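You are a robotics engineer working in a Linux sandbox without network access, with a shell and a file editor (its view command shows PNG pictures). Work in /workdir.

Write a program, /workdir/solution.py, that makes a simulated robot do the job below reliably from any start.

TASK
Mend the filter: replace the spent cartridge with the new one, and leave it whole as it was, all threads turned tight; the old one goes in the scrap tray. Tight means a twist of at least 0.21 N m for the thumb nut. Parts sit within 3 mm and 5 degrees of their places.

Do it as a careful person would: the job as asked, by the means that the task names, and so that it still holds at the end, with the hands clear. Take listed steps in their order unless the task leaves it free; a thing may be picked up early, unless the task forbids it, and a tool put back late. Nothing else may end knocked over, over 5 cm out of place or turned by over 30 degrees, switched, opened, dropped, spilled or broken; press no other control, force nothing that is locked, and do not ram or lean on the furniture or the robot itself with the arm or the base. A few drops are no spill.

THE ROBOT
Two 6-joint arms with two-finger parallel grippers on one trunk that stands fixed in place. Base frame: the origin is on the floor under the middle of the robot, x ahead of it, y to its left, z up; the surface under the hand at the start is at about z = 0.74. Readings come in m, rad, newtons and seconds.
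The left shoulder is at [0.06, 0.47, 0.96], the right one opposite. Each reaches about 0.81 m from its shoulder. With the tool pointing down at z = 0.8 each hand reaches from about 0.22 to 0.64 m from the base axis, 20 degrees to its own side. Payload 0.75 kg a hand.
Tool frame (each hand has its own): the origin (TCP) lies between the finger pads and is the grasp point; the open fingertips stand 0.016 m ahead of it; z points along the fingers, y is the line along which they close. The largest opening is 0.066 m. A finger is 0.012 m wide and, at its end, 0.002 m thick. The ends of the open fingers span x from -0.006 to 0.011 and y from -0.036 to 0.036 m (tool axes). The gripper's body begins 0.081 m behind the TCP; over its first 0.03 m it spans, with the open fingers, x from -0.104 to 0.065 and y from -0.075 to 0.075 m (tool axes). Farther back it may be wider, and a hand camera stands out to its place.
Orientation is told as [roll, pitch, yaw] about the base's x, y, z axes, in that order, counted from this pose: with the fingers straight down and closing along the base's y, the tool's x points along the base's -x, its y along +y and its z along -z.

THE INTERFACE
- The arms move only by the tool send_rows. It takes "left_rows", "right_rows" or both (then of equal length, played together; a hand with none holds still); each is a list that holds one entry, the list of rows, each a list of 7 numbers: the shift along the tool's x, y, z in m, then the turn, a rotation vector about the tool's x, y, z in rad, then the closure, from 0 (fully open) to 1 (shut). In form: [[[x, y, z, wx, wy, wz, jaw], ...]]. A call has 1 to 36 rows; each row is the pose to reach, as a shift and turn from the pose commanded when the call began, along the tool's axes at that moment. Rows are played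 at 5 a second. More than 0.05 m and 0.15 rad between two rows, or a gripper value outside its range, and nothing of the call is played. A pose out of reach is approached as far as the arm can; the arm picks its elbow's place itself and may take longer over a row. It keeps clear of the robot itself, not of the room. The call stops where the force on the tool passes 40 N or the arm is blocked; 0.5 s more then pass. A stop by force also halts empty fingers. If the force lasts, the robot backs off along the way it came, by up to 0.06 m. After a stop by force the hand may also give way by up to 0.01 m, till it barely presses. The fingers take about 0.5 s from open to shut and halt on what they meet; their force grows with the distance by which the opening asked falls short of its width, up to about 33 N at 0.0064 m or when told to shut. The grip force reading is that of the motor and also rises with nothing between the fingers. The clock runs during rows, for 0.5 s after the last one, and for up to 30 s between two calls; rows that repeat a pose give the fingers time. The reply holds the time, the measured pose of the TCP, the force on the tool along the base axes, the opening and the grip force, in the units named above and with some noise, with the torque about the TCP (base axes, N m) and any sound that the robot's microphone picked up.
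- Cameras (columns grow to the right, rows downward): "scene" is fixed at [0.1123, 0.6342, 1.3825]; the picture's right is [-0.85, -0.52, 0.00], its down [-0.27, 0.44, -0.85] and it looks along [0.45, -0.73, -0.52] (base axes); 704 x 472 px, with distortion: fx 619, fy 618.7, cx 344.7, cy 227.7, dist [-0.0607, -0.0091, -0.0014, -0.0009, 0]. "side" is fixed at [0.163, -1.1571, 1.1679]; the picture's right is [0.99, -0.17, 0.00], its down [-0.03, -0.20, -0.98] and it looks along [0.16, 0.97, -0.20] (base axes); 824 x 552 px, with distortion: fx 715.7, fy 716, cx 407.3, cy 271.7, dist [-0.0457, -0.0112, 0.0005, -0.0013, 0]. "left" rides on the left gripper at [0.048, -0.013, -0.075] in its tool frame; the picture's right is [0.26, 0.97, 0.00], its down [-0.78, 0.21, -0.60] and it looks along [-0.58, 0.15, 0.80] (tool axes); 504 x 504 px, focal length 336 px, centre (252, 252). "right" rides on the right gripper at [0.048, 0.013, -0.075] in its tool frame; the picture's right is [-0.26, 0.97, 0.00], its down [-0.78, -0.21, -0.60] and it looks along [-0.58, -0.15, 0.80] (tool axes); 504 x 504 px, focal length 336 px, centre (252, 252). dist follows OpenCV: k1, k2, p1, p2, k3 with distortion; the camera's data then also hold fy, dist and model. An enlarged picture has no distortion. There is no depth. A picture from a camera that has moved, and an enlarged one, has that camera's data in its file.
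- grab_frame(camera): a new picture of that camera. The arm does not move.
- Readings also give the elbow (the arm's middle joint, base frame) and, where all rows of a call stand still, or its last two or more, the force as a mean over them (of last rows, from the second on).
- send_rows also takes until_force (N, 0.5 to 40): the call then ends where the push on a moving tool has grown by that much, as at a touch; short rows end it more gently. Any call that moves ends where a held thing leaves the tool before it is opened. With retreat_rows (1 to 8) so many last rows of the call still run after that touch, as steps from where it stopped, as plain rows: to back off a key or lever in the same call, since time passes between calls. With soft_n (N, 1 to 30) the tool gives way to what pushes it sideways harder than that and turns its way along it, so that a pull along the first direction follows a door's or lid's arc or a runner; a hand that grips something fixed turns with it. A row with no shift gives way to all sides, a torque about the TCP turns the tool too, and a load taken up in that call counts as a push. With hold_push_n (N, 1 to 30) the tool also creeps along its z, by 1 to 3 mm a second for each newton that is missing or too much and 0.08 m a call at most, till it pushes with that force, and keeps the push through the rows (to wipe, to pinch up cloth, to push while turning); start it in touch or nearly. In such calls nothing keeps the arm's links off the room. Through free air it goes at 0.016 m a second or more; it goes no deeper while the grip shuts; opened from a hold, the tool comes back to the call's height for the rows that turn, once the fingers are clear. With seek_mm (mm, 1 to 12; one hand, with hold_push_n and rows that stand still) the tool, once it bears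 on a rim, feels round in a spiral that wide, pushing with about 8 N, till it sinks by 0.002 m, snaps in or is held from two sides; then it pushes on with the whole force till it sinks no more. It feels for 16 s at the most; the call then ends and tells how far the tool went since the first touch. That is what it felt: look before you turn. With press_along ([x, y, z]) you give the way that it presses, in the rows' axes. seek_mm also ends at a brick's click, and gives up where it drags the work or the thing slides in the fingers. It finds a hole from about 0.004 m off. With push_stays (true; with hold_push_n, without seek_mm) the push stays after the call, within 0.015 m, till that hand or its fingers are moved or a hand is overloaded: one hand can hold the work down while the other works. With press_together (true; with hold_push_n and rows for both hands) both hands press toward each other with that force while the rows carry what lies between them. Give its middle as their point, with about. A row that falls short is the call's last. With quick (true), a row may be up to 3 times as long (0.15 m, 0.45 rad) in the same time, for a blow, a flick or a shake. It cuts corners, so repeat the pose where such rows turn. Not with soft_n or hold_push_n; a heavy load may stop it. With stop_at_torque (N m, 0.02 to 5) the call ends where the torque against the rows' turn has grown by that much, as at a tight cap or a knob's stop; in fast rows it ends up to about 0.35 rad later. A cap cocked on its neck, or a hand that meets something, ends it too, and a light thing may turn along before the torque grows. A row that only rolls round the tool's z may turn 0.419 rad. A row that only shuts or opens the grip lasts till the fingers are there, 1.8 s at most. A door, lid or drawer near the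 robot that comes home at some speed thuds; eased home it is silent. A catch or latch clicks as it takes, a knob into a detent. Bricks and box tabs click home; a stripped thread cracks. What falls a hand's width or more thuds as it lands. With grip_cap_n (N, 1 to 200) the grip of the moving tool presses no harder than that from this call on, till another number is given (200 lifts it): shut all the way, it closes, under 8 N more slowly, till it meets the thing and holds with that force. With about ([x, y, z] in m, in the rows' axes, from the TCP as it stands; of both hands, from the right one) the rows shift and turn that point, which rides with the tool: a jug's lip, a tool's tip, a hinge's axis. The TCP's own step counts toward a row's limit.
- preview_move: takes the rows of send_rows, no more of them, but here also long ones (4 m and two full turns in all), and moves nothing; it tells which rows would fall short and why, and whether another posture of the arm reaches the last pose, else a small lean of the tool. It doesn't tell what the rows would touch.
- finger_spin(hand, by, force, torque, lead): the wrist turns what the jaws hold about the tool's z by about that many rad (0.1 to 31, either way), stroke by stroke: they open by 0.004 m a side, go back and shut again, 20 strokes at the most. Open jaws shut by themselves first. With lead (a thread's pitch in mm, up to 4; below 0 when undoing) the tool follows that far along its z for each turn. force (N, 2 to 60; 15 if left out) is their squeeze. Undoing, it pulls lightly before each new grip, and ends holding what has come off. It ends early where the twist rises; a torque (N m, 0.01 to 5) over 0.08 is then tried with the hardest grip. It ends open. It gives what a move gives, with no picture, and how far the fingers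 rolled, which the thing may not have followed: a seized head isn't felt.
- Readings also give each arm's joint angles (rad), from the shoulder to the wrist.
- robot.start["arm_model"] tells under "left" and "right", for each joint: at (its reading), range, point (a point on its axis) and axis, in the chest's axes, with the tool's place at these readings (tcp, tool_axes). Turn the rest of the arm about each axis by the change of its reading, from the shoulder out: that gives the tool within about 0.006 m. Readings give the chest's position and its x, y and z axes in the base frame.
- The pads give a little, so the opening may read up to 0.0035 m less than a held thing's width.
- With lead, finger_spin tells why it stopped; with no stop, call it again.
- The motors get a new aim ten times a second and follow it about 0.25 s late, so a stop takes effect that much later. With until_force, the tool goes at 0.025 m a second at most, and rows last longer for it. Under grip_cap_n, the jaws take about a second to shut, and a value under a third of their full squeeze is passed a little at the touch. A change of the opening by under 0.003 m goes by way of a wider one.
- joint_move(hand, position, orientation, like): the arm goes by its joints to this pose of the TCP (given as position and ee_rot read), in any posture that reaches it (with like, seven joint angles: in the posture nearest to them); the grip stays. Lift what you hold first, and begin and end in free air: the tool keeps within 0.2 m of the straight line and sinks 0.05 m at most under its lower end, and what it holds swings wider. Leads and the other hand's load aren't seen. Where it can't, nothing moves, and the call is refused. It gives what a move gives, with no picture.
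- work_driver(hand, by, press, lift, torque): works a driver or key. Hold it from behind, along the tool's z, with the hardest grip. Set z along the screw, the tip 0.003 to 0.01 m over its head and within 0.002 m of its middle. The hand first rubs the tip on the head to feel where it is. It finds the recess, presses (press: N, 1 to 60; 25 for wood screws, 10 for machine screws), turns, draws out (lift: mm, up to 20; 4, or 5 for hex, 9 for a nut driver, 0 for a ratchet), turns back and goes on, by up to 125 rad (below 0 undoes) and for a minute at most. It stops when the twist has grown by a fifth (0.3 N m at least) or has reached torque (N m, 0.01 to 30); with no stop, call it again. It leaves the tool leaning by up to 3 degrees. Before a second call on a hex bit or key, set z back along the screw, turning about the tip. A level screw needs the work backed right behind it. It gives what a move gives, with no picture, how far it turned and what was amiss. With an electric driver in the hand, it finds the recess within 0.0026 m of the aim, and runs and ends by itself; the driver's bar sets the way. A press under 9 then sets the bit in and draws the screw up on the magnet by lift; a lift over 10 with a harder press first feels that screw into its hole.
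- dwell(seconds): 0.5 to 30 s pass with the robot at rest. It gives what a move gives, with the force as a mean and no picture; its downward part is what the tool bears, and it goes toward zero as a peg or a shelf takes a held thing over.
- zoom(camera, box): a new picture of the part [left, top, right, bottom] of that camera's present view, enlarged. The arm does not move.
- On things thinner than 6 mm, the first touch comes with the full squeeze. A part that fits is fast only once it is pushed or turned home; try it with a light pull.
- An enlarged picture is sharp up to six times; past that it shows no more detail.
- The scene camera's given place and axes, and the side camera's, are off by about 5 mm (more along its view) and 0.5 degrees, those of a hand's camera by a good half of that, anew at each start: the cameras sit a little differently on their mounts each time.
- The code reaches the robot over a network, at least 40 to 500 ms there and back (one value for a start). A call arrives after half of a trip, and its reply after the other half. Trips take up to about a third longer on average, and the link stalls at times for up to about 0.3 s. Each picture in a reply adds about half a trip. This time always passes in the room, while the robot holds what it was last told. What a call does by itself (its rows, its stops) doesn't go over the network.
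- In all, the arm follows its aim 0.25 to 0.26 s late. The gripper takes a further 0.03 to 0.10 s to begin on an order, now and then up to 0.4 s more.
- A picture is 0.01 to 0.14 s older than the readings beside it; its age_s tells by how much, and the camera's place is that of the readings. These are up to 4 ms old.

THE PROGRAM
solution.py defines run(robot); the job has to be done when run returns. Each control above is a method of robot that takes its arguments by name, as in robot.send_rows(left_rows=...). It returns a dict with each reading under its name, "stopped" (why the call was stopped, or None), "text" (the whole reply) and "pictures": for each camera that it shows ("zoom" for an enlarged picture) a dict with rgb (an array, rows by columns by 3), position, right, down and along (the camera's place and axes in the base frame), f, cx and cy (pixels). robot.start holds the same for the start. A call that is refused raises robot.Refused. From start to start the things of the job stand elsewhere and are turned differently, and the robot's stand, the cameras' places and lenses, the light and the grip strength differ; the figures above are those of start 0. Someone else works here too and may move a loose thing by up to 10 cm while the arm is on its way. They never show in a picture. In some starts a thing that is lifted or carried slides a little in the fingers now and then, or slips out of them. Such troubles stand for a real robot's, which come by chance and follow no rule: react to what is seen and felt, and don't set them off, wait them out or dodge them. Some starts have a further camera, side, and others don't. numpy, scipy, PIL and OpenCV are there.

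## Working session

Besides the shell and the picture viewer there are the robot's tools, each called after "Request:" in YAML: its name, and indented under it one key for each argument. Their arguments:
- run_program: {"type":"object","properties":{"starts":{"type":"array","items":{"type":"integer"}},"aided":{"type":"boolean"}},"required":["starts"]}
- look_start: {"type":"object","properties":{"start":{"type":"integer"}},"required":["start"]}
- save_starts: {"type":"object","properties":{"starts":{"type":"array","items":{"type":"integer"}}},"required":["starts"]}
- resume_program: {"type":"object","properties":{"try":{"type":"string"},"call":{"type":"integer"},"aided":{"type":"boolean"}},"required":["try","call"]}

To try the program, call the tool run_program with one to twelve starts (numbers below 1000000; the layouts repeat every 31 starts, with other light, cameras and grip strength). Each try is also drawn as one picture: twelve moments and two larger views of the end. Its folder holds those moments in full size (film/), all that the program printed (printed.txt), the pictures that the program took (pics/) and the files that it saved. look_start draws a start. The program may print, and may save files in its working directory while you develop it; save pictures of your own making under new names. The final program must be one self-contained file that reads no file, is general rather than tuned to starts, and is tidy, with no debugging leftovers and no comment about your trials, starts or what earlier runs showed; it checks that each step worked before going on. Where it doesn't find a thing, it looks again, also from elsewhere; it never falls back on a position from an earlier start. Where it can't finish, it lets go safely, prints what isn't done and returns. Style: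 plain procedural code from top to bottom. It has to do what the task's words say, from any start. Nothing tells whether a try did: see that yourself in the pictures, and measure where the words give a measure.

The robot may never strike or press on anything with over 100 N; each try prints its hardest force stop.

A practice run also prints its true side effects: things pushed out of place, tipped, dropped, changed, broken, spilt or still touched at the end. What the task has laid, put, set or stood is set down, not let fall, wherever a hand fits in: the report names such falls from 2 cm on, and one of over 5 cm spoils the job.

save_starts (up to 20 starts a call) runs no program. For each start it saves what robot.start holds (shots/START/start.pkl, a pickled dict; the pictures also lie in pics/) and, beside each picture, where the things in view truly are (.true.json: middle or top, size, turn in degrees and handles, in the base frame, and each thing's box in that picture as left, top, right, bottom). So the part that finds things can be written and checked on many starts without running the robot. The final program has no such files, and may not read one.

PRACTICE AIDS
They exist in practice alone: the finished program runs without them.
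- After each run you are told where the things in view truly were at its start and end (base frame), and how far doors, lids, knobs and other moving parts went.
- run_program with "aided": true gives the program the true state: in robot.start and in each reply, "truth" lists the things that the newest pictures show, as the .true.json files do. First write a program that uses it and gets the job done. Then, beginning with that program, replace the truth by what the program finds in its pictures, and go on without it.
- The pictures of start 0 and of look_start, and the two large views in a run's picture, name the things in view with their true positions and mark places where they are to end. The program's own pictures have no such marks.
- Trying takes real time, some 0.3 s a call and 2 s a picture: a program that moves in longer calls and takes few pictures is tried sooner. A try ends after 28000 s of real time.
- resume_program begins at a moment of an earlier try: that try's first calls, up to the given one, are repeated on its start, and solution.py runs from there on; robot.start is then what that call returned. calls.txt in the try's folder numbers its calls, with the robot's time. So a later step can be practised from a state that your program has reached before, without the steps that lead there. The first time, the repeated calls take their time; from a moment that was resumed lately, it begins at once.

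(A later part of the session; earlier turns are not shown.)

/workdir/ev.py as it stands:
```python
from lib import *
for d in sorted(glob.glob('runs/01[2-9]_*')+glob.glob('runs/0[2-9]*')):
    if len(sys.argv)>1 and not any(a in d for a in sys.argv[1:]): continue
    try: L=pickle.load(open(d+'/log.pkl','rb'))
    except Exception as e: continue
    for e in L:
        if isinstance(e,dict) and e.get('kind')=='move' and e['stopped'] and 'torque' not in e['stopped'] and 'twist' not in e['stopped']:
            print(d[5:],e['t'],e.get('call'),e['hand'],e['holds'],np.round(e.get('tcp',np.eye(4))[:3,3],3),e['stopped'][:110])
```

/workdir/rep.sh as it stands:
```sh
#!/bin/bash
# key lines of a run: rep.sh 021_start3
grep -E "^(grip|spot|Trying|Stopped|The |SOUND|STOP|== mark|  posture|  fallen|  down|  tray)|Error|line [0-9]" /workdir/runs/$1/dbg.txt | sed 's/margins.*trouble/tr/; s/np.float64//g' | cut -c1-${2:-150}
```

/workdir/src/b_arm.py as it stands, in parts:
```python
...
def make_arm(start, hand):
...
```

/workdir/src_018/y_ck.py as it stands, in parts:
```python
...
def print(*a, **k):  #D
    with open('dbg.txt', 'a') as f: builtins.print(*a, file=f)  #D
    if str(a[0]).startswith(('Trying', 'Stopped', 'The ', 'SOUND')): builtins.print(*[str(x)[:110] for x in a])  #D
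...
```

Request:
run_program:
  starts: [0,3,5,7,8,9,10,13,18,19,23,22]
  aided: true

```text
start 0: the program ran to its end; ended at 797 s after 464 calls; force stops 0; side effects: wf bell was dropped, not set down; wf cartridge was dropped, not set down; wf spent was dropped, not set down; picture: runs/021_start0/film.png
truly, at the start (base frame, m): new cartridge middle [0.347, 0.113, 0.787], turned -116.0 degrees; filter bell middle [0.433, 0.02, 0.822], turned -90.0 degrees; thumb nut middle [0.433, 0.02, 0.884], turned -90.0 degrees; spent cartridge middle [0.433, 0.02, 0.817], turned -90.0 degrees; scrap top [0.423, -0.195, 0.744], turned -90.0 degrees; scrap tray middle [0.423, -0.195, 0.754], turned -90.0 degrees; plunger knob middle [0.353, 0.375, 0.752], turned -90.0 degrees
truly, at the end (base frame, m): new cartridge middle [0.434, 0.02, 0.817], turned -109.0 degrees; filter bell middle [0.434, 0.02, 0.822], turned -3.0 degrees; thumb nut middle [0.433, 0.02, 0.884], turned 113.0 degrees; spent cartridge middle [0.42, -0.188, 0.791], turned -107.0 degrees; scrap top [0.423, -0.197, 0.744], turned -90.0 degrees; plunger knob middle [0.353, 0.375, 0.752], turned -90.0 degrees; locking collar middle [0.448, 0.375, 0.751], turned -90.0 degrees; plunger knob middle [0.353, 0.47, 0.752], turned -90.0 degrees; scrap tray middle [0.423, -0.197, 0.754], turned -90.0 degrees; locking collar middle [0.448, 0.47, 0.751], turned -90.0 degrees; spout middle [0.552, 0.387, 0.787], turned -90.0 degrees; spout middle [0.552, 0.443, 0.787], turned -90.0 degrees; cane sugar box middle [0.348, -0.562, 0.755], turned 3.0 degrees; shipping label middle [0.531, -0.542, 0.815], turned -90.0 degrees; spout holder middle [0.578, 0.415, 0.752], turned -90.0 degrees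; label feeder middle [0.564, -0.542, 0.777], turned -90.0 degrees
SOUND thud 223.7
Trying again: forced drop of spent
SOUND thud 308.7
Trying again: forced drop of new
Trying again: forced drop of bell
SOUND thud 605.4
Trying again: forced drop of nut
The thumb nut was tightened with 0.35 N m.

start 3: the program ran to its end; ended at 370 s after 221 calls; force stops 0; side effects: none; picture: runs/021_start3/film.png
truly, at the start (base frame, m): new cartridge middle [0.508, 0.156, 0.787], turned -46.0 degrees; filter bell middle [0.433, 0.02, 0.822], turned -90.0 degrees; thumb nut middle [0.433, 0.02, 0.884], turned -90.0 degrees; spent cartridge middle [0.433, 0.02, 0.817], turned -90.0 degrees; scrap top [0.423, -0.195, 0.744], turned -90.0 degrees; scrap tray middle [0.423, -0.195, 0.754], turned -90.0 degrees; plunger knob middle [0.353, 0.375, 0.752], turned -90.0 degrees
truly, at the end (base frame, m): new cartridge middle [0.603, 0.121, 0.763], turned -167.0 degrees; filter bell middle [0.327, -0.06, 0.792], turned -93.0 degrees; thumb nut middle [0.309, 0.047, 0.75], turned 176.0 degrees; spent cartridge middle [0.427, -0.202, 0.791], turned -110.0 degrees; scrap top [0.423, -0.195, 0.744], turned -90.0 degrees; plunger knob middle [0.353, 0.375, 0.752], turned -90.0 degrees; plunger knob middle [0.353, 0.47, 0.752], turned -90.0 degrees; locking collar middle [0.448, 0.375, 0.751], turned -90.0 degrees; scrap tray middle [0.423, -0.195, 0.754], turned -90.0 degrees; locking collar middle [0.448, 0.47, 0.751], turned -90.0 degrees; spout middle [0.552, 0.387, 0.787], turned -90.0 degrees; spout middle [0.552, 0.443, 0.787], turned -90.0 degrees; cane sugar box middle [0.348, -0.562, 0.755], turned 3.0 degrees; shipping label middle [0.531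, -0.542, 0.815], turned -90.0 degrees; spout holder middle [0.578, 0.415, 0.752], turned -90.0 degrees; label feeder middle [0.564, -0.542, 0.777], turned -90.0 degrees
SOUND thud 235.4
Trying again: forced drop of spent
SOUND thud 327.5
Trying again: forced drop of new
Stopped: no hand can get at the new cartridge. Not done: fit the new cartridge, put the bell on, screw the thu

start 5: the program ran to its end; ended at 449 s after 275 calls; force stops 0; side effects: wf cartridge is still touched; picture: runs/021_start5/film.png
truly, at the start (base frame, m): new cartridge middle [0.449, 0.383, 0.787], turned 120.0 degrees; filter bell middle [0.433, 0.12, 0.822], turned -90.0 degrees; thumb nut middle [0.433, 0.12, 0.884], turned -90.0 degrees; spent cartridge middle [0.433, 0.12, 0.817], turned -90.0 degrees; scrap top [0.423, -0.095, 0.744], turned -90.0 degrees; scrap tray middle [0.423, -0.095, 0.754], turned -90.0 degrees; plunger knob middle [0.353, 0.475, 0.752], turned -90.0 degrees; locking collar middle [0.448, 0.475, 0.751], turned -90.0 degrees; spout middle [0.552, 0.487, 0.787], turned -90.0 degrees; spout middle [0.552, 0.543, 0.787], turned -90.0 degrees; plunger knob middle [0.353, 0.57, 0.752], turned -90.0 degrees; locking collar middle [0.448, 0.57, 0.751], turned -90.0 degrees; leaflet middle [0.713, 0.194, 0.873], turned -84.0 degrees; spout holder middle [0.578, 0.515, 0.752], turned -90.0 degrees
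truly, at the end (base frame, m): new cartridge middle [0.426, 0.391, 0.955], turned -103.0 degrees; filter bell middle [0.323, 0.04, 0.792], turned -106.0 degrees; thumb nut middle [0.425, 0.28, 0.753], turned 160.0 degrees; spent cartridge middle [0.416, -0.084, 0.767], turned -180.0 degrees; scrap top [0.423, -0.097, 0.744], turned -91.0 degrees; locking collar middle [0.448, 0.475, 0.751], turned -90.0 degrees; spout middle [0.552, 0.487, 0.787], turned -90.0 degrees; spout middle [0.552, 0.543, 0.787], turned -90.0 degrees; locking collar middle [0.448, 0.57, 0.751], turned -90.0 degrees; plunger knob middle [0.353, 0.57, 0.752], turned -90.0 degrees; spout holder middle [0.578, 0.515, 0.752], turned -90.0 degrees; cane sugar box middle [0.348, -0.462, 0.755], turned 3.0 degrees; shipping label middle [0.531, -0.442, 0.815], turned -90.0 degrees; scrap tray middle [0.423, -0.097, 0.754], turned -91.0 degrees; label feeder middle [0.564, -0.442, 0.777], turned -90.0 degrees; drip coffee box middle [0.348, -0.557, 0.761], turned -2.0 degrees
SOUND thud 209.1
Trying again: forced drop of spent
SOUND thud 324.0
Trying again: forced drop of new
Trying again: a pose was out of reach
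Trying again: a pose was out of reach
Trying again: a pose was out of reach
Trying again: a pose was out of reach
Trying again: a pose was out of reach
Trying again: a pose was out of reach
Trying again: a pose was out of reach
Stopped: it kept going wrong. Not done: fit the new cartridge, put the bell on, screw the thumb nut tight.
The left hand could not be cleared: a pose was out of reach.

start 7: the program ran to its end; ended at 416 s after 249 calls; force stops 0; side effects: wf cartridge on the floor; picture: runs/021_start7/film.png
truly, at the start (base frame, m): new cartridge middle [0.486, 0.23, 0.787], turned -64.0 degrees; filter bell middle [0.483, 0.07, 0.822], turned -90.0 degrees; thumb nut middle [0.483, 0.07, 0.884], turned -90.0 degrees; spent cartridge middle [0.483, 0.07, 0.817], turned -90.0 degrees; scrap top [0.473, -0.145, 0.744], turned -90.0 degrees; scrap tray middle [0.473, -0.145, 0.754], turned -90.0 degrees
truly, at the end (base frame, m): new cartridge middle [0.161, 0.315, 0.023], turned 103.0 degrees; filter bell middle [0.368, 0.137, 0.792], turned -94.0 degrees; thumb nut middle [0.365, 0.028, 0.75], turned 146.0 degrees; spent cartridge middle [0.481, -0.152, 0.767], turned -176.0 degrees; scrap top [0.481, -0.144, 0.744], turned -90.0 degrees; plunger knob middle [0.403, 0.425, 0.752], turned -90.0 degrees; cane sugar box middle [0.398, -0.512, 0.755], turned 3.0 degrees; locking collar middle [0.498, 0.426, 0.751], turned -90.0 degrees; plunger knob middle [0.403, 0.52, 0.752], turned -90.0 degrees; shipping label middle [0.581, -0.492, 0.815], turned -90.0 degrees; scrap tray middle [0.481, -0.144, 0.754], turned -90.0 degrees; locking collar middle [0.498, 0.52, 0.751], turned -90.0 degrees; spout middle [0.602,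 0.437, 0.787], turned -90.0 degrees; drip coffee box middle [0.398, -0.607, 0.761], turned -2.0 degrees; spout middle [0.602, 0.493, 0.787], turned -90.0 degrees; label feeder middle [0.614, -0.492, 0.777], turned -90.0 degrees
SOUND thud 215.4
Trying again: forced drop of spent
SOUND thud 322.0
Trying again: forced drop of new
SOUND thud 324.9
Trying again: the new cartridge is not where it was
Stopped: no hand can get at the new cartridge. Not done: fit the new cartridge, put the bell on, screw the thu

start 8: the program ran to its end; ended at 820 s after 523 calls; force stops 1, the hardest at 44 N; side effects: wf spent was dropped, not set down; picture: runs/021_start8/film.png
truly, at the start (base frame, m): new cartridge middle [0.301, 0.159, 0.787], turned -8.0 degrees; filter bell middle [0.433, 0.07, 0.822], turned -90.0 degrees; thumb nut middle [0.433, 0.07, 0.884], turned -90.0 degrees; spent cartridge middle [0.433, 0.07, 0.817], turned -90.0 degrees; scrap top [0.423, -0.145, 0.744], turned -90.0 degrees; scrap tray middle [0.423, -0.145, 0.754], turned -90.0 degrees; plunger knob middle [0.353, 0.425, 0.752], turned -90.0 degrees; locking collar middle [0.448, 0.425, 0.751], turned -90.0 degrees
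truly, at the end (base frame, m): new cartridge middle [0.434, 0.07, 0.817], turned -1.0 degrees; filter bell middle [0.434, 0.07, 0.822], turned -74.0 degrees; thumb nut middle [0.295, 0.459, 0.75], turned -67.0 degrees; spent cartridge middle [0.432, -0.133, 0.767], turned 175.0 degrees; scrap top [0.422, -0.144, 0.744], turned -90.0 degrees; plunger knob middle [0.355, 0.427, 0.752], turned -90.0 degrees; locking collar middle [0.448, 0.425, 0.751], turned -90.0 degrees; cane sugar box middle [0.348, -0.512, 0.755], turned 3.0 degrees; shipping label middle [0.531, -0.492, 0.815], turned -90.0 degrees; plunger knob middle [0.353, 0.52, 0.752], turned -90.0 degrees; scrap tray middle [0.422, -0.144, 0.754], turned -90.0 degrees; spout middle [0.552, 0.437, 0.787], turned -90.0 degrees; locking collar middle [0.448, 0.52, 0.751], turned -90.0 degrees; spout middle [0.552, 0.493, 0.787], turned -90.0 degrees; label feeder middle [0.564, -0.492, 0.777], turned -90.0 degrees; spout holder middle [0.578, 0.465, 0.752], turned -90.0 degrees
SOUND thud, thud 217.0
Trying again: forced drop of spent
Trying again: stopped in row 8 (right hand): the force on the tool passed its limit at 44 N (the readings are from after the
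Trying again: the fingers missed the spent cartridge
SOUND thud 406.8
Trying again: forced drop of new
SOUND thud 477.2
Trying again: forced drop of bell
SOUND thud, thud 663.2
Trying again: forced drop of nut
Trying again: the thumb nut is not where it was
Trying again: the thumb nut is not where it was
Trying again: the thumb nut is not where it was
Trying again: the thumb nut is not where it was
Trying again: the thumb nut is not where it was
Trying again: the thumb nut is not where it was
Trying again: the thumb nut is not where it was
Stopped: it kept going wrong. Not done: screw the thumb nut tight.

start 9: the program ran to its end; ended at 763 s after 371 calls; force stops 0; side effects: wf scrap was pushed out of place; wf spent is still touched; wf scrap is still touched; picture: runs/021_start9/film.png
truly, at the start (base frame, m): new cartridge middle [0.416, 0.219, 0.787], turned 23.0 degrees; filter bell middle [0.433, 0.02, 0.822], turned -90.0 degrees; thumb nut middle [0.433, 0.02, 0.884], turned -90.0 degrees; spent cartridge middle [0.433, 0.02, 0.817], turned -90.0 degrees; scrap top [0.423, -0.195, 0.744], turned -90.0 degrees; scrap tray middle [0.423, -0.195, 0.754], turned -90.0 degrees; plunger knob middle [0.353, 0.375, 0.752], turned -90.0 degrees; locking collar middle [0.448, 0.375, 0.751], turned -90.0 degrees; spout middle [0.552, 0.387, 0.787], turned -90.0 degrees; leaflet middle [0.705, -0.067, 0.873], turned -95.0 degrees; plunger knob middle [0.353, 0.47, 0.752], turned -90.0 degrees
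truly, at the end (base frame, m): new cartridge middle [0.416, 0.219, 0.787], turned 23.0 degrees; filter bell middle [0.336, 0.118, 0.792], turned -91.0 degrees; thumb nut middle [0.322, 0.012, 0.75], turned 139.0 degrees; spent cartridge middle [0.302, -0.415, 1.024], turned -112.0 degrees; scrap top [0.315, -0.379, 0.997], turned 8.0 degrees; scrap tray middle [0.316, -0.379, 1.007], turned 8.0 degrees; plunger knob middle [0.353, 0.375, 0.752], turned -90.0 degrees; cane sugar box middle [0.348, -0.562, 0.755], turned 3.0 degrees; locking collar middle [0.448, 0.375, 0.751], turned -90.0 degrees; plunger knob middle [0.353, 0.47, 0.752], turned -90.0 degrees; shipping label middle [0.531, -0.542, 0.815], turned -90.0 degrees; locking collar middle [0.448, 0.47, 0.751], turned -90.0 degrees; spout middle [0.552, 0.387, 0.787], turned -90.0 degrees; drip coffee box middle [0.348, -0.657, 0.761], turned -2.0 degrees; label feeder middle [0.564, -0.542, 0.777], turned -90.0 degrees; spout middle [0.552, 0.443, 0.787], turned -90.0 degrees
SOUND thud 283.1
Trying again: forced drop of spent
Trying again: the fingers missed the spent cartridge
Trying again: the spent cartridge is not in the tray
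Trying again: the spent cartridge is not in the tray
Trying again: the spent cartridge is not in the tray
Trying again: the spent cartridge has come down on something
Stopped: the scrap tray was not found. Not done: put the spent cartridge in the scrap tray, fit the new cartri
The right hand could not be cleared: there is no free place on the table.

start 10: the program ran to its end; ended at 915 s after 550 calls; force stops 0; side effects: none; picture: runs/021_start10/film.png
truly, at the start (base frame, m): new cartridge middle [0.365, 0.227, 0.787], turned 73.0 degrees; filter bell middle [0.433, 0.12, 0.822], turned -90.0 degrees; thumb nut middle [0.433, 0.12, 0.884], turned -90.0 degrees; spent cartridge middle [0.433, 0.12, 0.817], turned -90.0 degrees; scrap top [0.423, -0.095, 0.744], turned -90.0 degrees; scrap tray middle [0.423, -0.095, 0.754], turned -90.0 degrees; plunger knob middle [0.353, 0.475, 0.752], turned -90.0 degrees; locking collar middle [0.448, 0.475, 0.751], turned -90.0 degrees; leaflet middle [0.644, 0.055, 0.873], turned -90.0 degrees; spout middle [0.552, 0.487, 0.787], turned -90.0 degrees
truly, at the end (base frame, m): new cartridge middle [0.433, 0.12, 0.817], turned 39.0 degrees; filter bell middle [0.433, 0.12, 0.822], turned 24.0 degrees; thumb nut middle [0.433, 0.12, 0.884], turned 137.0 degrees; spent cartridge middle [0.435, -0.105, 0.767], turned -176.0 degrees; scrap top [0.422, -0.114, 0.744], turned -89.0 degrees; cane sugar box middle [0.348, -0.462, 0.755], turned 3.0 degrees; shipping label middle [0.531, -0.442, 0.815], turned -90.0 degrees; plunger knob middle [0.353, 0.475, 0.752], turned -90.0 degrees; drip coffee box middle [0.348, -0.557, 0.761], turned -2.0 degrees; locking collar middle [0.448, 0.475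, 0.751], turned -90.0 degrees; label feeder middle [0.564, -0.442, 0.777], turned -90.0 degrees; cocoa tin middle [0.468, -0.567, 0.76], turned -90.0 degrees; scrap tray middle [0.422, -0.114, 0.754], turned -89.0 degrees; plunger knob middle [0.353, 0.57, 0.752], turned -90.0 degrees; spout middle [0.552, 0.487, 0.787], turned -90.0 degrees; spout middle [0.552, 0.543, 0.787], turned -90.0 degrees
truly, parts that move: brown carton left bottom flap turns from 90 (shut) to 0 (open) degrees: 0 at the start, 0 to 0 on the way, 0 at the end; brown carton left wall turns from 90 (shut) to 0 (open) degrees: 2 at the start, 2 to 2 on the way, 2 at the end
SOUND thud 206.6
Trying again: forced drop of spent
Trying again: the fingers missed the spent cartridge
SOUND thud 374.3
Trying again: forced drop of new
Trying again: a pose was out of reach
SOUND thud 457.4
Trying again: stopped in row 14 (left hand): the held thing left the tool; the commanded pose is now the measured one
Trying again: the filter bell is not where it was
SOUND thud 555.0
Trying again: forced drop of bell
SOUND thud 738.5
Trying again: forced drop of nut
The thumb nut was tightened with 0.37 N m.

start 13: the program ran to its end; ended at 355 s after 202 calls; force stops 0; side effects: wf spent was dropped, not set down; picture: runs/021_start13/film.png
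truly, at the start (base frame, m): new cartridge middle [0.367, 0.301, 0.787], turned 40.0 degrees; filter bell middle [0.433, 0.12, 0.822], turned -90.0 degrees; thumb nut middle [0.433, 0.12, 0.884], turned -90.0 degrees; spent cartridge middle [0.433, 0.12, 0.817], turned -90.0 degrees; scrap top [0.423, -0.095, 0.744], turned -90.0 degrees; scrap tray middle [0.423, -0.095, 0.754], turned -90.0 degrees
truly, at the end (base frame, m): new cartridge middle [0.318, 0.234, 0.763], turned 66.0 degrees; filter bell middle [0.303, 0.175, 0.792], turned -97.0 degrees; thumb nut middle [0.312, 0.087, 0.75], turned 142.0 degrees; spent cartridge middle [0.432, -0.093, 0.791], turned -104.0 degrees; scrap top [0.423, -0.095, 0.744], turned -90.0 degrees; plunger knob middle [0.353, 0.475, 0.752], turned -90.0 degrees; cane sugar box middle [0.348, -0.462, 0.755], turned 3.0 degrees; shipping label middle [0.531, -0.442, 0.815], turned -90.0 degrees; locking collar middle [0.448, 0.475, 0.751], turned -90.0 degrees; drip coffee box middle [0.348, -0.557, 0.761], turned -2.0 degrees; plunger knob middle [0.353, 0.57, 0.752], turned -90.0 degrees; spout middle [0.552, 0.487, 0.787], turned -90.0 degrees; scrap tray middle [0.423, -0.095, 0.754], turned -90.0 degrees; label feeder middle [0.564, -0.442, 0.777], turned -90.0 degrees; locking collar middle [0.448, 0.57, 0.751], turned -90.0 degrees; spout middle [0.552, 0.543, 0.787], turned -90.0 degrees
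SOUND thud 221.6
Trying again: forced drop of spent
SOUND thud 311.9
Trying again: forced drop of new
Stopped: no hand can get at the new cartridge. Not done: fit the new cartridge, put the bell on, screw the thu

start 18: the program ran to its end; ended at 332 s after 206 calls; force stops 0; side effects: wf spent was dropped, not set down; picture: runs/021_start18/film.png
truly, at the start (base frame, m): new cartridge middle [0.281, 0.051, 0.787], turned 34.0 degrees; filter bell middle [0.383, -0.08, 0.822], turned -90.0 degrees; thumb nut middle [0.383, -0.08, 0.884], turned -90.0 degrees; spent cartridge middle [0.383, -0.08, 0.817], turned -90.0 degrees; scrap top [0.373, -0.295, 0.744], turned -90.0 degrees; scrap tray middle [0.373, -0.295, 0.754], turned -90.0 degrees; plunger knob middle [0.303, 0.275, 0.752], turned -90.0 degrees; locking collar middle [0.398, 0.275, 0.751], turned -90.0 degrees; spout middle [0.502, 0.287, 0.787], turned -90.0 degrees
truly, at the end (base frame, m): new cartridge middle [0.26, -0.035, 0.763], turned 106.0 degrees; filter bell middle [0.259, -0.095, 0.792], turned -78.0 degrees; thumb nut middle [0.266, -0.177, 0.75], turned 159.0 degrees; spent cartridge middle [0.376, -0.3, 0.791], turned -115.0 degrees; scrap top [0.373, -0.295, 0.744], turned -90.0 degrees; plunger knob middle [0.303, 0.275, 0.752], turned -90.0 degrees; plunger knob middle [0.303, 0.37, 0.752], turned -90.0 degrees; locking collar middle [0.398, 0.275, 0.751], turned -90.0 degrees; scrap tray middle [0.373, -0.295, 0.754], turned -90.0 degrees; locking collar middle [0.398, 0.37, 0.751], turned -90.0 degrees; spout middle [0.502, 0.343, 0.787], turned -90.0 degrees; spout middle [0.502, 0.287, 0.787], turned -90.0 degrees; spout holder middle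 [0.528, 0.315, 0.752], turned -90.0 degrees; shipping label middle [0.481, -0.642, 0.815], turned -90.0 degrees; cane sugar box middle [0.298, -0.662, 0.755], turned 3.0 degrees
SOUND thud 213.0
Trying again: forced drop of spent
SOUND thud 291.8
Trying again: forced drop of new
Stopped: no hand can get at the new cartridge. Not done: fit the new cartridge, put the bell on, screw the thu

start 19: the program ran to its end; ended at 713 s after 465 calls; force stops 0; side effects: wf nut on the floor; wf cartridge was dropped, not set down; wf spent was dropped, not set down; wf bell was dropped, not set down; picture: runs/021_start19/film.png
truly, at the start (base frame, m): new cartridge middle [0.332, 0.075, 0.787], turned 86.0 degrees; filter bell middle [0.383, -0.08, 0.822], turned -90.0 degrees; thumb nut middle [0.383, -0.08, 0.884], turned -90.0 degrees; spent cartridge middle [0.383, -0.08, 0.817], turned -90.0 degrees; scrap top [0.373, -0.295, 0.744], turned -90.0 degrees; scrap tray middle [0.373, -0.295, 0.754], turned -90.0 degrees; leaflet middle [0.617, -0.075, 0.873], turned -91.0 degrees; plunger knob middle [0.303, 0.275, 0.752], turned -90.0 degrees; locking collar middle [0.398, 0.275, 0.751], turned -90.0 degrees; spout middle [0.502, 0.287, 0.787], turned -90.0 degrees; shipping label middle [0.481, -0.642, 0.815], turned -90.0 degrees; plunger knob middle [0.303, 0.37, 0.752], turned -90.0 degrees
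truly, at the end (base frame, m): new cartridge middle [0.383, -0.08, 0.817], turned -49.0 degrees; filter bell middle [0.384, -0.08, 0.822], turned -89.0 degrees; thumb nut middle [0.193, -0.282, 0.01], turned 171.0 degrees; spent cartridge middle [0.377, -0.298, 0.767], turned -1.0 degrees; scrap top [0.373, -0.295, 0.744], turned -90.0 degrees; plunger knob middle [0.303, 0.275, 0.752], turned -90.0 degrees; plunger knob middle [0.303, 0.37, 0.752], turned -90.0 degrees; locking collar middle [0.398, 0.275, 0.751], turned -90.0 degrees; scrap tray middle [0.373, -0.295, 0.754], turned -90.0 degrees; locking collar middle [0.398, 0.37, 0.751], turned -90.0 degrees; spout middle [0.502, 0.343, 0.787], turned -90.0 degrees; spout middle [0.502, 0.287, 0.787], turned -90.0 degrees; spout holder middle [0.528, 0.315, 0.752], turned -90.0 degrees; shipping label middle [0.481, -0.642, 0.815], turned -90.0 degrees; leaflet middle [0.617, -0.075, 0.873], turned -91.0 degrees; cane sugar box middle [0.298, -0.662, 0.755], turned 3.0 degrees
SOUND thud 195.3
Trying again: forced drop of spent
SOUND thud 303.3
Trying again: forced drop of new
Trying again: a pose was out of reach
Trying again: the filter bell is not where it was
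SOUND thud 474.6
Trying again: forced drop of bell
SOUND thud, thud 556.0
Trying again: forced drop of nut
Trying again: the thumb nut is not where it was
Trying again: the thumb nut is not where it was
Trying again: the thumb nut is not where it was
Trying again: the thumb nut is not where it was
Trying again: the thumb nut is not where it was
Trying again: the thumb nut is not where it was
Trying again: the thumb nut is not where it was
Stopped: it kept going wrong. Not done: screw the thumb nut tight.

start 23: the program ran to its end; ended at 1220 s after 660 calls; force stops 0; side effects: wf spent was dropped, not set down; picture: runs/021_start23/film.png
truly, at the start (base frame, m): new cartridge middle [0.454, 0.131, 0.787], turned -180.0 degrees; filter bell middle [0.433, -0.03, 0.822], turned -90.0 degrees; thumb nut middle [0.433, -0.03, 0.884], turned -90.0 degrees; spent cartridge middle [0.433, -0.03, 0.817], turned -90.0 degrees; scrap top [0.423, -0.245, 0.744], turned -90.0 degrees; scrap tray middle [0.423, -0.245, 0.754], turned -90.0 degrees; plunger knob middle [0.353, 0.325, 0.752], turned -90.0 degrees
truly, at the end (base frame, m): new cartridge middle [0.433, -0.03, 0.817], turned -42.0 degrees; filter bell middle [0.434, -0.03, 0.822], turned 93.0 degrees; thumb nut middle [0.413, -0.018, 0.884], turned 153.0 degrees; spent cartridge middle [0.431, -0.242, 0.791], turned -113.0 degrees; scrap top [0.425, -0.243, 0.744], turned -92.0 degrees; plunger knob middle [0.35, 0.328, 0.752], turned -87.0 degrees; plunger knob middle [0.353, 0.42, 0.752], turned -90.0 degrees; locking collar middle [0.448, 0.325, 0.751], turned -90.0 degrees; scrap tray middle [0.425, -0.243, 0.754], turned -92.0 degrees; locking collar middle [0.448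, 0.42, 0.751], turned -90.0 degrees; spout middle [0.552, 0.337, 0.787], turned -90.0 degrees; spout middle [0.552, 0.393, 0.787], turned -90.0 degrees; spout holder middle [0.578, 0.365, 0.752], turned -90.0 degrees; cane sugar box middle [0.348, -0.612, 0.755], turned 3.0 degrees; shipping label middle [0.531, -0.592, 0.815], turned -90.0 degrees
SOUND thud 244.2
Trying again: forced drop of spent
SOUND thud 341.7
Trying again: forced drop of new
Trying again: a pose was out of reach
Trying again: a pose was out of reach
Trying again: stopped in row 15 (right hand): the held thing left the tool; the commanded pose is now the measured one
SOUND thud 702.0
Trying again: forced drop of bell
Trying again: stopped in row 11 (right hand): the held thing left the tool; the commanded pose is now the measured one
Trying again: forced drop of nut
Trying again: the thumb nut is not where it was
Trying again: the thumb nut is not where it was
Trying again: the thumb nut is not where it was
Trying again: the thumb nut is not where it was
Trying again: the thumb nut is not where it was
Trying again: the thumb nut is not where it was
Trying again: the thumb nut is not where it was
Stopped: it kept going wrong. Not done: screw the thumb nut tight.

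start 22: the program ran to its end; ended at 369 s after 219 calls; force stops 0; side effects: wf cartridge is still touched; wf spent was dropped, not set down; picture: runs/021_start22/film.png
truly, at the start (base frame, m): new cartridge middle [0.378, 0.058, 0.787], turned 73.0 degrees; filter bell middle [0.483, 0.07, 0.822], turned -90.0 degrees; thumb nut middle [0.483, 0.07, 0.884], turned -90.0 degrees; spent cartridge middle [0.483, 0.07, 0.817], turned -90.0 degrees; scrap top [0.473, -0.145, 0.744], turned -90.0 degrees; scrap tray middle [0.473, -0.145, 0.754], turned -90.0 degrees; plunger knob middle [0.403, 0.425, 0.752], turned -90.0 degrees
truly, at the end (base frame, m): new cartridge middle [0.155, 0.097, 0.069], turned 54.0 degrees; filter bell middle [0.483, 0.319, 0.792], turned -67.0 degrees; thumb nut middle [0.481, 0.228, 0.75], turned 171.0 degrees; spent cartridge middle [0.48, -0.146, 0.767], turned -168.0 degrees; scrap top [0.473, -0.165, 0.744], turned -99.0 degrees; plunger knob middle [0.403, 0.425, 0.752], turned -90.0 degrees; plunger knob middle [0.403, 0.52, 0.752], turned -90.0 degrees; locking collar middle [0.498, 0.425, 0.751], turned -90.0 degrees; cane sugar box middle [0.398, -0.512, 0.755], turned 3.0 degrees; scrap tray middle [0.473, -0.165, 0.754], turned -99.0 degrees; locking collar middle [0.498, 0.52, 0.751], turned -90.0 degrees; shipping label middle [0.581, -0.492, 0.815], turned -90.0 degrees; spout middle [0.602, 0.437, 0.787], turned -90.0 degrees; drip coffee box middle [0.398, -0.607, 0.761], turned -2.0 degrees; spout middle [0.602, 0.493, 0.787], turned -90.0 degrees; label feeder middle [0.614, -0.492, 0.777], turned -90.0 degrees
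SOUND thud 215.8
Trying again: forced drop of spent
SOUND thud 327.4
Trying again: forced drop of new
SOUND thud 328.9
Stopped: no hand can get at the new cartridge. Not done: fit the new cartridge, put the bell on, screw the thu
```

```bash
cd /workdir; for s in 0 10; do echo "=== $s"; ./rep.sh 021_start$s 130 | sed -n '8,$p'; done; grep -h -i -E "fall|fell|dropp" runs/021_start0/printed.txt runs/021_start0/*.txt | grep -v forced | head -5; ls runs/021_start0 | grep -v "^d[0-9]"
```

```text
=== 0
SOUND thud 223.7
Trying again: forced drop of spent
grip spent right cost 0.20 tilt 0.15 roll -0.00 lean 0.00 [-11.5, -103.3, 47.0]
  down [1.4, 1.0, 1.8] low 0.0016 [-1.   -0.2   3.3  -0.06  0.11 -0.03]
  tray [0.5, 3.1, 52.8]
== mark step3 call 172 t 287.3
grip new left cost 0.27 tilt 0.22 roll -0.00 lean 0.00 [-80.3, 101.1, 47.0]
SOUND thud 308.7
Trying again: forced drop of new
grip new left cost 0.27 tilt 0.22 roll -0.00 lean 0.00 [-36.3, 57.8, 47.0]
== mark step4 call 226 t 368.3
grip bell left cost 0.31 tilt 0.25 roll -0.00 lean 0.00 [-126.1, -57.1, 52.1]
Trying again: forced drop of bell
  fallen [((0.53), [355.7, -5.2, 771.8]), ((0.5), [355.8, -5.2, 771.8]), ((0.45), [375.1, -4.4, 774.0])]
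grip bell left cost 4.64 tilt 1.78 roll -1.73 lean 1.63 [-90.0, -31.8, 31.8]
grip bell left cost 4.64 tilt 1.78 roll -1.73 lean 1.63 [-90.0, -31.8, 31.8]
spot bell [-95.7, 213.4, 0.0] tr 0.00
  down [-40.0, 32.6, 30.4] low 0.0014 [-2.    2.1   8.7   0.06  0.08 -0.04]
grip bell left cost 2.65 tilt 1.11 roll 0.01 lean 1.56 [-94.9, 213.2, 31.0]
grip bell left cost 2.65 tilt 1.11 roll 0.01 lean 1.56 [-94.9, 213.2, 31.0]
spot bell [-95.7, 113.4, 0.0] tr 0.00
  down [1.7, -3.8, 2.3] low 0.0018 [-1.4   1.2   2.8  -0.03  0.14 -0.08]
grip bell left cost 0.30 tilt 0.26 roll -0.00 lean 0.00 [-93.9, 109.3, 54.1]
== mark step5 call 359 t 584.3
grip nut left cost 0.05 tilt 0.00 roll -0.00 lean 0.00 [-5.8, 193.0, 11.8]
SOUND thud 605.4
Trying again: forced drop of nut
  posture []
grip nut left cost 0.05 tilt 0.00 roll -0.00 lean 0.00 [-1.8, 151.9, 10.5]
  posture [(58, 0.0), (22, 3.12), (22, 0.43), (21, 0.44)]
grip nut left cost 0.44 tilt 0.00 roll 0.32 lean 0.00 [-9.1, 143.0, 12.5]
== mark nut_on call 405 t 657.1
STOP ['chest position: [-0.0001, -0.0001, 0.9599]', 'chest axes: [[1.0, 0.0, -0.0001], [0.0, 1.0, 0.0], [0.0001, 0.0, 1.0]]', 'sto
The thumb nut was tightened with 0.35 N m.
== mark step6 call 458 t 785.5
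=== 10
SOUND thud 206.6
Trying again: forced drop of spent
  fallen [((0.58), [390.5, 71.6, 763.4]), ((0.53), [394.7, 69.5, 763.6]), ((0.5), [392.7, 69.2, 767.2])]
grip spent right cost 11.97 tilt 1.88 roll 0.81 lean 1.58 [-57.1, -70.1, 23.4]
Trying again: the fingers missed the spent cartridge
  fallen [((0.65), [382.8, 66.6, 763.4]), ((0.64), [383.0, 66.6, 763.1]), ((0.63), [382.9, 66.9, 763.2])]
grip spent right cost 11.89 tilt 1.72 roll 0.83 lean 1.57 [-64.8, -75.0, 23.4]
  down [2.7, -46.7, 23.9] low 0.0007 [-3.5  -2.9   0.    0.11 -0.07 -0.01]
  tray [14.1, 0.8, 27.4]
== mark step3 call 214 t 352.9
grip new left cost 0.19 tilt 0.15 roll -0.00 lean 0.00 [-62.5, 108.7, 47.0]
SOUND thud 374.3
Trying again: forced drop of new
  fallen [((0.58), [300.2, 305.0, 766.7]), ((0.57), [301.7, 304.1, 765.3]), ((0.57), [301.7, 304.1, 765.2])]
grip new left cost 2.90 tilt 1.29 roll -0.06 lean 1.59 [-147.3, 163.4, 26.7]
grip new left cost 2.90 tilt 1.29 roll -0.06 lean 1.59 [-147.3, 163.4, 26.7]
spot new [-47.6, 288.4, 0.0] tr 0.00
STOP ["left joints allow a turn about the tool's z of: [4.014, -2.269]", 'chest position: [-0.0001, -0.0, 0.9603]', 'chest axes: [
Trying again: a pose was out of reach
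spot new [-67.6, 168.4, 0.0] tr 0.00
STOP ['chest axes: [[1.0, 0.0, 0.0], [0.0, 1.0, 0.0], [0.0, 0.0, 1.0]]', 'heard: thud', 'stopped in row 14 (left hand): the held t
SOUND thud 457.4
Trying again: stopped in row 14 (left hand): the held thing left the tool; the commanded pose is now the measured one
grip new left cost 0.18 tilt 0.15 roll -0.00 lean 0.00 [-119.6, 228.3, 47.0]
== mark step4 call 320 t 517.4
grip bell left cost 0.20 tilt 0.15 roll -0.00 lean 0.00 [-107.7, -81.6, 53.7]
Trying again: the filter bell is not where it was
grip bell left cost 0.20 tilt 0.15 roll -0.00 lean 0.00 [-131.9, -128.7, 52.0]
SOUND thud 555.0
Trying again: forced drop of bell
  fallen [((0.45), [310.1, 71.2, 770.6]), ((0.42), [314.1, 74.1, 775.2]), ((0.4), [296.3, 71.5, 769.8])]
grip bell left cost 4.64 tilt 1.75 roll -2.22 lean 1.60 [-137.4, -70.4, 30.6]
grip bell left cost 4.64 tilt 1.75 roll -2.22 lean 1.60 [-137.4, -70.4, 30.6]
spot bell [-97.6, 178.4, 0.0] tr 0.00
  down [-45.0, 24.0, 29.3] low 0.0003 [-2.2   1.    3.2  -0.15 -0.1   0.  ]
grip bell left cost 2.66 tilt 1.12 roll -0.02 lean 1.57 [-94.4, 181.5, 29.8]
grip bell left cost 2.66 tilt 1.12 roll -0.02 lean 1.57 [-94.4, 181.5, 29.8]
spot bell [-107.6, -81.6, 0.0] tr 0.00
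  down [2.3, -5.2, 4.0] low 0.0035 [-0.4   0.5   2.5   0.05  0.11  0.03]
grip bell left cost 0.20 tilt 0.15 roll -0.00 lean 0.00 [-106.2, -86.5, 53.8]
== mark step5 call 451 t 721.0
grip nut left cost 0.04 tilt 0.00 roll -0.00 lean 0.00 [-8.8, 209.4, 10.5]
SOUND thud 738.5
Trying again: forced drop of nut
  posture []
grip nut left cost 0.04 tilt 0.00 roll -0.00 lean 0.00 [-9.4, 190.1, 10.5]
  posture [(51, 0.0), (19, 0.43), (19, 3.13), (16, 0.44), (15, 0.49)]
grip nut left cost 0.04 tilt 0.00 roll -0.00 lean 0.00 [-10.4, 186.5, 10.7]
== mark nut_on call 497 t 788.6
STOP ['chest position: [-0.0001, -0.0, 0.9603]', 'chest axes: [[1.0, 0.0, 0.0], [0.0, 1.0, 0.0], [0.0, 0.0, 1.0]]', 'stopped in ro
The thumb nut was tightened with 0.37 N m.
== mark step6 call 544 t 905.3
  fallen [(np.float64(0.53), [355.7, -5.2, 771.8]), (np.float64(0.5), [355.8, -5.2, 771.8]), (np.float64(0.45), [375.1, -4.4, 774.0])]
calls.txt
ck_nut_on.pkl
ck_step0.pkl
ck_step1.pkl
ck_step2.pkl
ck_step3.pkl
ck_step4.pkl
ck_step5.pkl
ck_step6.pkl
dbg.txt
film
film.png
log.pkl
pics
printed.txt
solution.py
```

```bash
cd /workdir; python3 ev.py 021 | cut -c1-150; for s in 23; do echo "=== $s"; ./rep.sh 021_start$s 110 | sed -n '8,62p' | grep -v "^STOP\|SOUND\|  down"; done
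```

```text
021_start10 436.4 267 left new [0.39  0.414 0.993] a pose was out of reach
021_start10 457.4 280 left new [0.375 0.332 0.992] stopped in row 14 (left hand): the held thing left the tool; the commanded pose is now the measured
021_start19 386.2 238 left None [0.334 0.145 0.939] a pose was out of reach
021_start23 424.6 226 left new [0.438 0.126 0.986] a pose was out of reach
021_start23 463.7 247 left None [0.353 0.177 0.939] a pose was out of reach
021_start23 540.4 287 right bell [ 0.33  -0.112  1.001] stopped in row 15 (right hand): the held thing left the tool; the commanded pose is now the me
021_start23 824.8 440 right bell [ 0.336 -0.202  0.883] stopped in row 11 (right hand): the held thing left the tool; the commanded pose is now the me
021_start5 397.5 237 left new [0.417 0.342 0.99 ] a pose was out of reach
021_start5 418.8 250 left new [0.399 0.365 0.987] a pose was out of reach
021_start5 419.9 252 left new [0.397 0.368 0.977] a pose was out of reach
021_start5 421.0 254 left new [0.396 0.367 0.977] a pose was out of reach
021_start5 422.1 256 left new [0.396 0.366 0.983] a pose was out of reach
021_start5 423.2 258 left new [0.398 0.365 0.992] a pose was out of reach
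021_start5 424.4 260 left new [0.399 0.366 0.991] a pose was out of reach
021_start5 446.1 273 left new [0.389 0.375 0.986] a pose was out of reach
021_start8 269.8 162 right None [ 0.459 -0.109  0.809] stopped in row 8 (right hand): the force on the tool passed its limit at 44 N (the readings are
=== 23
Trying again: forced drop of spent
grip spent right cost 0.19 tilt 0.15 roll -0.00 lean 0.00 [-7.2, -189.5, 47.0]
  tray [0.7, -0.6, 51.7]
== mark step3 call 171 t 316.1
grip new left cost 0.46 tilt 0.40 roll -0.00 lean 0.00 [31.0, 155.9, 47.0]
Trying again: forced drop of new
  fallen [((0.62), [385.1, 269.3, 763.7]), ((0.62), [385.1, 269.3, 763.7]), ((0.57), [385.1, 269.3, 763.7])]
grip new left cost 3.14 tilt 1.13 roll -1.88 lean 1.58 [-64.2, 313.7, 23.7]
grip new left cost 3.14 tilt 1.13 roll -1.88 lean 1.58 [-64.2, 313.7, 23.7]
spot new [0.7, 144.5, 0.0] tr 0.00
Trying again: a pose was out of reach
spot new [-89.3, 274.5, 0.0] tr 0.40
grip new left cost 0.46 tilt 0.42 roll -0.00 lean 0.00 [-85.6, 272.7, 50.3]
Trying again: a pose was out of reach
grip new left cost 0.46 tilt 0.42 roll -0.00 lean 0.00 [-85.6, 272.7, 50.3]
== mark step4 call 277 t 518.3
grip bell right cost 0.25 tilt 0.20 roll -0.00 lean 0.00 [-118.4, -66.2, 52.7]
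Trying again: stopped in row 15 (right hand): the held thing left the tool; the commanded pose is now the meas
  fallen [((0.43), [418.6, -154.6, 771.8]), ((0.38), [416.0, -148.2, 777.3]), ((0.37), [429.1, -161.4, 777.0])
grip bell right cost 5.92 tilt 1.57 roll -0.86 lean 1.57 [-30.7, -110.1, 31.8]
grip bell right cost 5.92 tilt 1.57 roll -0.86 lean 1.57 [-30.7, -110.1, 31.8]
spot bell [-139.3, -185.5, 0.0] tr 0.14
grip bell right cost 2.88 tilt 1.27 roll 0.01 lean 1.57 [-140.0, -186.9, 29.4]
grip bell right cost 2.88 tilt 1.27 roll 0.01 lean 1.57 [-140.0, -186.9, 29.4]
spot bell [-99.3, -75.5, 0.0] tr 0.00
grip bell right cost 0.26 tilt 0.21 roll -0.00 lean 0.00 [-99.0, -73.9, 55.5]
Trying again: forced drop of bell
  fallen [((0.49), [335.0, -49.6, 769.9]), ((0.48), [335.0, -49.6, 770.0]), ((0.44), [322.6, -52.4, 770.5])]
grip bell right cost 4.84 tilt 1.74 roll 2.78 lean 1.59 [-114.3, -5.1, 29.9]
grip bell right cost 4.84 tilt 1.74 roll 2.78 lean 1.59 [-114.3, -5.1, 29.9]
spot bell [-139.3, -185.5, 0.0] tr 0.14
grip bell right cost 2.86 tilt 1.27 roll -0.01 lean 1.57 [-138.8, -184.2, 29.5]
grip bell right cost 2.86 tilt 1.27 roll -0.01 lean 1.57 [-138.8, -184.2, 29.5]
Trying again: stopped in row 11 (right hand): the held thing left the tool; the commanded pose is now the meas
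  fallen [((0.41), [244.2, -166.6, 771.3])]
grip bell right cost 4.63 tilt 1.11 roll -0.27 lean 1.56 [-205.2, -122.1, 31.3]
grip bell right cost 4.63 tilt 1.11 roll -0.27 lean 1.56 [-205.2, -122.1, 31.3]
spot bell [-109.3, -35.5, 0.0] tr 0.00
grip bell right cost 0.26 tilt 0.21 roll -0.00 lean 0.00 [-105.2, -31.3, 55.4]
== mark step5 call 516 t 963.5
grip nut right cost 0.06 tilt 0.00 roll -0.00 lean 0.00 [-109.2, 54.3, 11.1]
Trying again: forced drop of nut
```

```bash
cd /workdir; cat > t23.py <<'E'
from lib import *
for run in ('021_start10','021_start19','021_start23','021_start5'):
    L=[e for e in pickle.load(open(f'runs/{run}/log.pkl','rb')) if e.get('kind')=='move']
    n=0
    for i,e in enumerate(L):
        if e['stopped'] and 'reach' in e['stopped'] and n<2:
            n+=1
            print(run,e['t'],[l[:260] for l in e['text'].splitlines() if 'reach' in l])
            for f in L[i-1:i+1]: print('   q',f['q'],'aim',f['aim'])
st=pickle.load(open('shots/0/start.pkl','rb')); print(make_arm(st,'left')['range'].T)
E
python3 t23.py
```

```text
021_start10 436.4 ["left hand out of reach, approached as far as the arm can: row 14 (row 14: the arm can't take that pose from this posture; short by 0.014 m and 0.105 rad)"]
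   q [ 0.71   0.096  1.741 -0.046  1.565  0.05 ] aim [ 0.71   0.088  1.73  -0.046  1.568  0.052]
   q [ 0.319 -0.514  2.608 -0.846  0.109  0.831] aim [ 0.274 -0.528  2.596 -0.128  0.078  0.091]
021_start19 386.2 ["left hand out of reach, approached as far as the arm can: row 7 (row 7: the arm can't take that pose from this posture; short by 0.01 m and 0.035 rad)"]
   q [ 0.731  0.223  2.628  0.026 -0.839 -0.031] aim [ 0.729  0.217  2.622  0.021 -0.846 -0.028]
   q [ 0.865 -0.033  2.306  0.22  -0.015 -0.232] aim [ 0.864 -0.048  2.296  0.003 -0.017 -0.016]
021_start23 424.6 ["left hand out of reach, approached as far as the arm can: row 12 (row 12: the arm can't take that pose from this posture; short by 0.01 m and 0.087 rad)"]
   q [ 0.892  0.037  1.854 -0.502  1.333  0.003] aim [ 0.889  0.028  1.839 -0.5    1.337 -0.001]
   q [ 0.78   0.047  2.086 -0.445  0.04   0.342] aim [ 0.774  0.029  2.075 -0.022  0.034 -0.085]
021_start23 463.7 ["left hand out of reach, approached as far as the arm can: row 7 (row 7: the arm can't take that pose from this posture; short by 0.016 m and 0.07 rad)"]
   q [ 0.759  0.154  2.797  0.016 -0.923 -0.002] aim [ 0.756  0.153  2.79   0.013 -0.932 -0.004]
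   q [ 0.833 -0.134  2.434  0.396 -0.047 -0.424] aim [ 0.823 -0.148  2.425  0.029 -0.046 -0.063]
021_start5 397.5 ["left hand out of reach, approached as far as the arm can: row 9 (row 9: the arm can't take that pose from this posture; short by 0.012 m and 0.105 rad)"]
   q [ 0.431  0.203  1.609 -0.199  1.126 -0.003] aim [ 0.429  0.187  1.6   -0.198  1.123 -0.001]
   q [ 0.228 -0.201  2.364  0.309  0.042 -0.332] aim [ 0.233 -0.216  2.354  0.015  0.038 -0.035]
021_start5 418.8 ["left hand out of reach, approached as far as the arm can: row 13 (row 13: the arm can't take that pose from this posture; short by 0.006 m and 0.07 rad)"]
   q [ 0.083  0.047  1.635  0.117  1.671 -0.135] aim [ 0.085  0.034  1.621  0.117  1.67  -0.136]
   q [ 0.163 -0.271  2.428  1.295  0.085 -1.285] aim [ 0.206 -0.286  2.417  0.069  0.027 -0.035]
[[-3.054 -1.815  0.035 -3.054 -1.833 -3.054]
 [ 3.054  1.222  3.107  3.054  2.199  3.054]]
```

```bash
cd /workdir; for s in 8 19 23; do echo "== $s"; awk '/forced drop of nut/{f=1} f' runs/021_start$s/dbg.txt | grep -E "candidate|see nut|posture|^grip|truth" | head -14 | cut -c1-130; done; cat > t24.py <<'E'
from lib import *
for run in sys.argv[1:]:
    L=[e for e in pickle.load(open(f'runs/{run}/log.pkl','rb')) if e.get('kind')=='truth' and e['name']=='scrap tray']
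    last=None
    for e in L:
        if last is None or np.linalg.norm(np.array(e['centre'])-last)>0.0025: print(run,e['t'],e['centre'],e['yaw'],end=' | '); last=np.array(e['centre'])
    print()
E
python3 t24.py 021_start{7,10,22}; for s in 7 10 22; do grep -n -E "thud|down|tray " runs/021_start$s/dbg.txt | grep -v "truth\|candidate" | sed -n 3,6p | cut -c1-100; done
```

```text
== 8
   truth [('new cartridge', [0.434, 0.07, 0.817], 0), ('filter bell', [0.434, 0.07, 0.822], 0), ('thumb nut', [0.287, 0.456, 0.76]
  posture [(42, 0.77), (42, 0.77), (40, 0.76)]
grip nut left cost 2.37 tilt 0.62 roll 0.81 lean 0.77 [4.3, 5.9, 155.1]
grip nut left cost 2.37 tilt 0.62 roll 0.81 lean 0.77 [4.3, 5.9, 155.1]
  see nut [0.4, 3.0, 4.1, 37.5, 381.6] match 0.15 128 lean 1.15 low 0.140
   truth [('new cartridge', [0.434, 0.07, 0.817], 0), ('filter bell', [0.434, 0.07, 0.822], 0), ('thumb nut', [0.295, 0.459, 0.75]
  posture [(45, 0.77), (43, 0.77), (41, 0.77), (41, 0.77)]
grip nut left cost 2.38 tilt 0.62 roll 0.81 lean 0.77 [4.3, 6.5, 157.1]
grip nut left cost 2.38 tilt 0.62 roll 0.81 lean 0.77 [4.3, 6.5, 157.1]
  see nut [-0.7, 1.4, 4.6, -12.5, 373.6] match 0.18 128 lean 1.14 low 0.142
   truth [('new cartridge', [0.434, 0.07, 0.817], 0), ('filter bell', [0.434, 0.07, 0.822], 0), ('thumb nut', [0.295, 0.459, 0.75]
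  posture [(41, 0.78), (41, 0.78), (37, 0.78)]
grip nut left cost 2.38 tilt 0.63 roll 0.81 lean 0.78 [6.2, 5.6, 156.9]
grip nut left cost 2.38 tilt 0.63 roll 0.81 lean 0.78 [6.2, 5.6, 156.9]
== 19
   truth [('new cartridge', [0.383, -0.08, 0.817], 0), ('filter bell', [0.384, -0.08, 0.822], 0), ('thumb nut', [0.15, -0.236, 0.0
  posture [(34, 0.85), (31, 0.85), (31, 0.85), (30, 0.85)]
grip nut right cost 2.18 tilt 0.40 roll -0.91 lean 0.85 [-2.7, -2.1, 152.0]
grip nut right cost 2.18 tilt 0.40 roll -0.91 lean 0.85 [-2.7, -2.1, 152.0]
  see nut [10.5, -0.6, -8.3, 40.4, 232.3] match 0.21 128 lean 1.08 low 0.126
   truth [('new cartridge', [0.383, -0.08, 0.817], 0), ('filter bell', [0.384, -0.08, 0.822], 0), ('thumb nut', [0.193, -0.282, 0.
  posture [(38, 0.87), (36, 0.87), (36, 0.87)]
grip nut right cost 2.20 tilt 0.42 roll -0.93 lean 0.87 [-3.0, -4.2, 155.8]
grip nut right cost 2.20 tilt 0.42 roll -0.93 lean 0.87 [-3.0, -4.2, 155.8]
  see nut [-10.4, -1.8, 6.1, -143.6, 271.5] match 0.24 126 lean 1.15 low 0.143
   truth [('new cartridge', [0.383, -0.08, 0.817], 0), ('filter bell', [0.384, -0.08, 0.822], 0), ('thumb nut', [0.193, -0.282, 0.
  posture [(37, 0.86)]
grip nut right cost 2.20 tilt 0.41 roll -0.94 lean 0.86 [-3.0, -0.9, 155.0]
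grip nut right cost 2.20 tilt 0.41 roll -0.94 lean 0.86 [-3.0, -0.9, 155.0]
== 23
   truth [('new cartridge', [0.433, -0.03, 0.817], 180), ('filter bell', [0.434, -0.03, 0.822], 0), ('thumb nut', [0.413, -0.018, 
  posture [(37, 0.91), (36, 0.91)]
grip nut right cost 2.80 tilt 0.91 roll -1.13 lean 0.91 [5.5, 1.0, 157.2]
grip nut right cost 2.80 tilt 0.91 roll -1.13 lean 0.91 [5.5, 1.0, 157.2]
  see nut [0.0, -0.0, 0.4, 7.4, 12.7] match 0.15 128 lean 0.92 low 0.143
   truth [('new cartridge', [0.433, -0.03, 0.817], 180), ('filter bell', [0.434, -0.03, 0.822], 0), ('thumb nut', [0.413, -0.018, 
  posture [(36, 0.91), (34, 0.91)]
grip nut right cost 3.10 tilt 0.91 roll -1.14 lean 0.91 [4.2, 4.9, 159.2]
grip nut right cost 3.10 tilt 0.91 roll -1.14 lean 0.91 [4.2, 4.9, 159.2]
  see nut [-1.1, 0.1, 5.7, -14.7, 62.2] match 0.15 128 lean 0.96 low 0.149
   truth [('new cartridge', [0.433, -0.03, 0.817], 180), ('filter bell', [0.434, -0.03, 0.822], 0), ('thumb nut', [0.413, -0.018, 
  posture [(37, 0.91), (36, 0.91)]
grip nut right cost 2.81 tilt 0.91 roll -1.13 lean 0.91 [4.9, 0.4, 158.5]
grip nut right cost 2.81 tilt 0.91 roll -1.13 lean 0.91 [4.9, 0.4, 158.5]
021_start7 1.5 [0.473, -0.145, 0.754] -90.0 | 021_start7 215.4 [0.473, -0.155, 0.754] -90.0 | 021_start7 216.7 [0.48, -0.15, 0.754] -89.0 | 021_start7 268.4 [0.48, -0.147, 0.754] -90.0 | 021_start7 273.4 [0.481, -0.144, 0.754] -90.0 | 
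021_start10 1.3 [0.423, -0.095, 0.754] -90.0 | 021_start10 206.6 [0.422, -0.114, 0.754] -89.0 | 
021_start22 1.4 [0.473, -0.145, 0.754] -90.0 | 021_start22 215.8 [0.472, -0.151, 0.754] -89.0 | 021_start22 276.6 [0.482, -0.163, 0.754] -98.0 | 021_start22 280.9 [0.472, -0.167, 0.754] -99.0 | 
143:SOUND thud 215.4
203:  down [4.4, -46.1, 24.8] low 0.0018 [-2.6  -0.7   2.7   0.12 -0.12 -0.01]
208:  tray [-2.6, -3.7, 28.1]
218:SOUND thud 322.0
139:SOUND thud 206.6
236:  down [2.7, -46.7, 23.9] low 0.0007 [-3.5  -2.9   0.    0.11 -0.07 -0.01]
241:  tray [14.1, 0.8, 27.4]
251:SOUND thud 374.3
133:SOUND thud 215.8
192:  down [9.7, -45.5, 24.4] low 0.0014 [ 1.    1.5   3.2  -0.05  0.08 -0.05]
197:  tray [0.5, 18.4, 29.1]
207:SOUND thud 327.4
```

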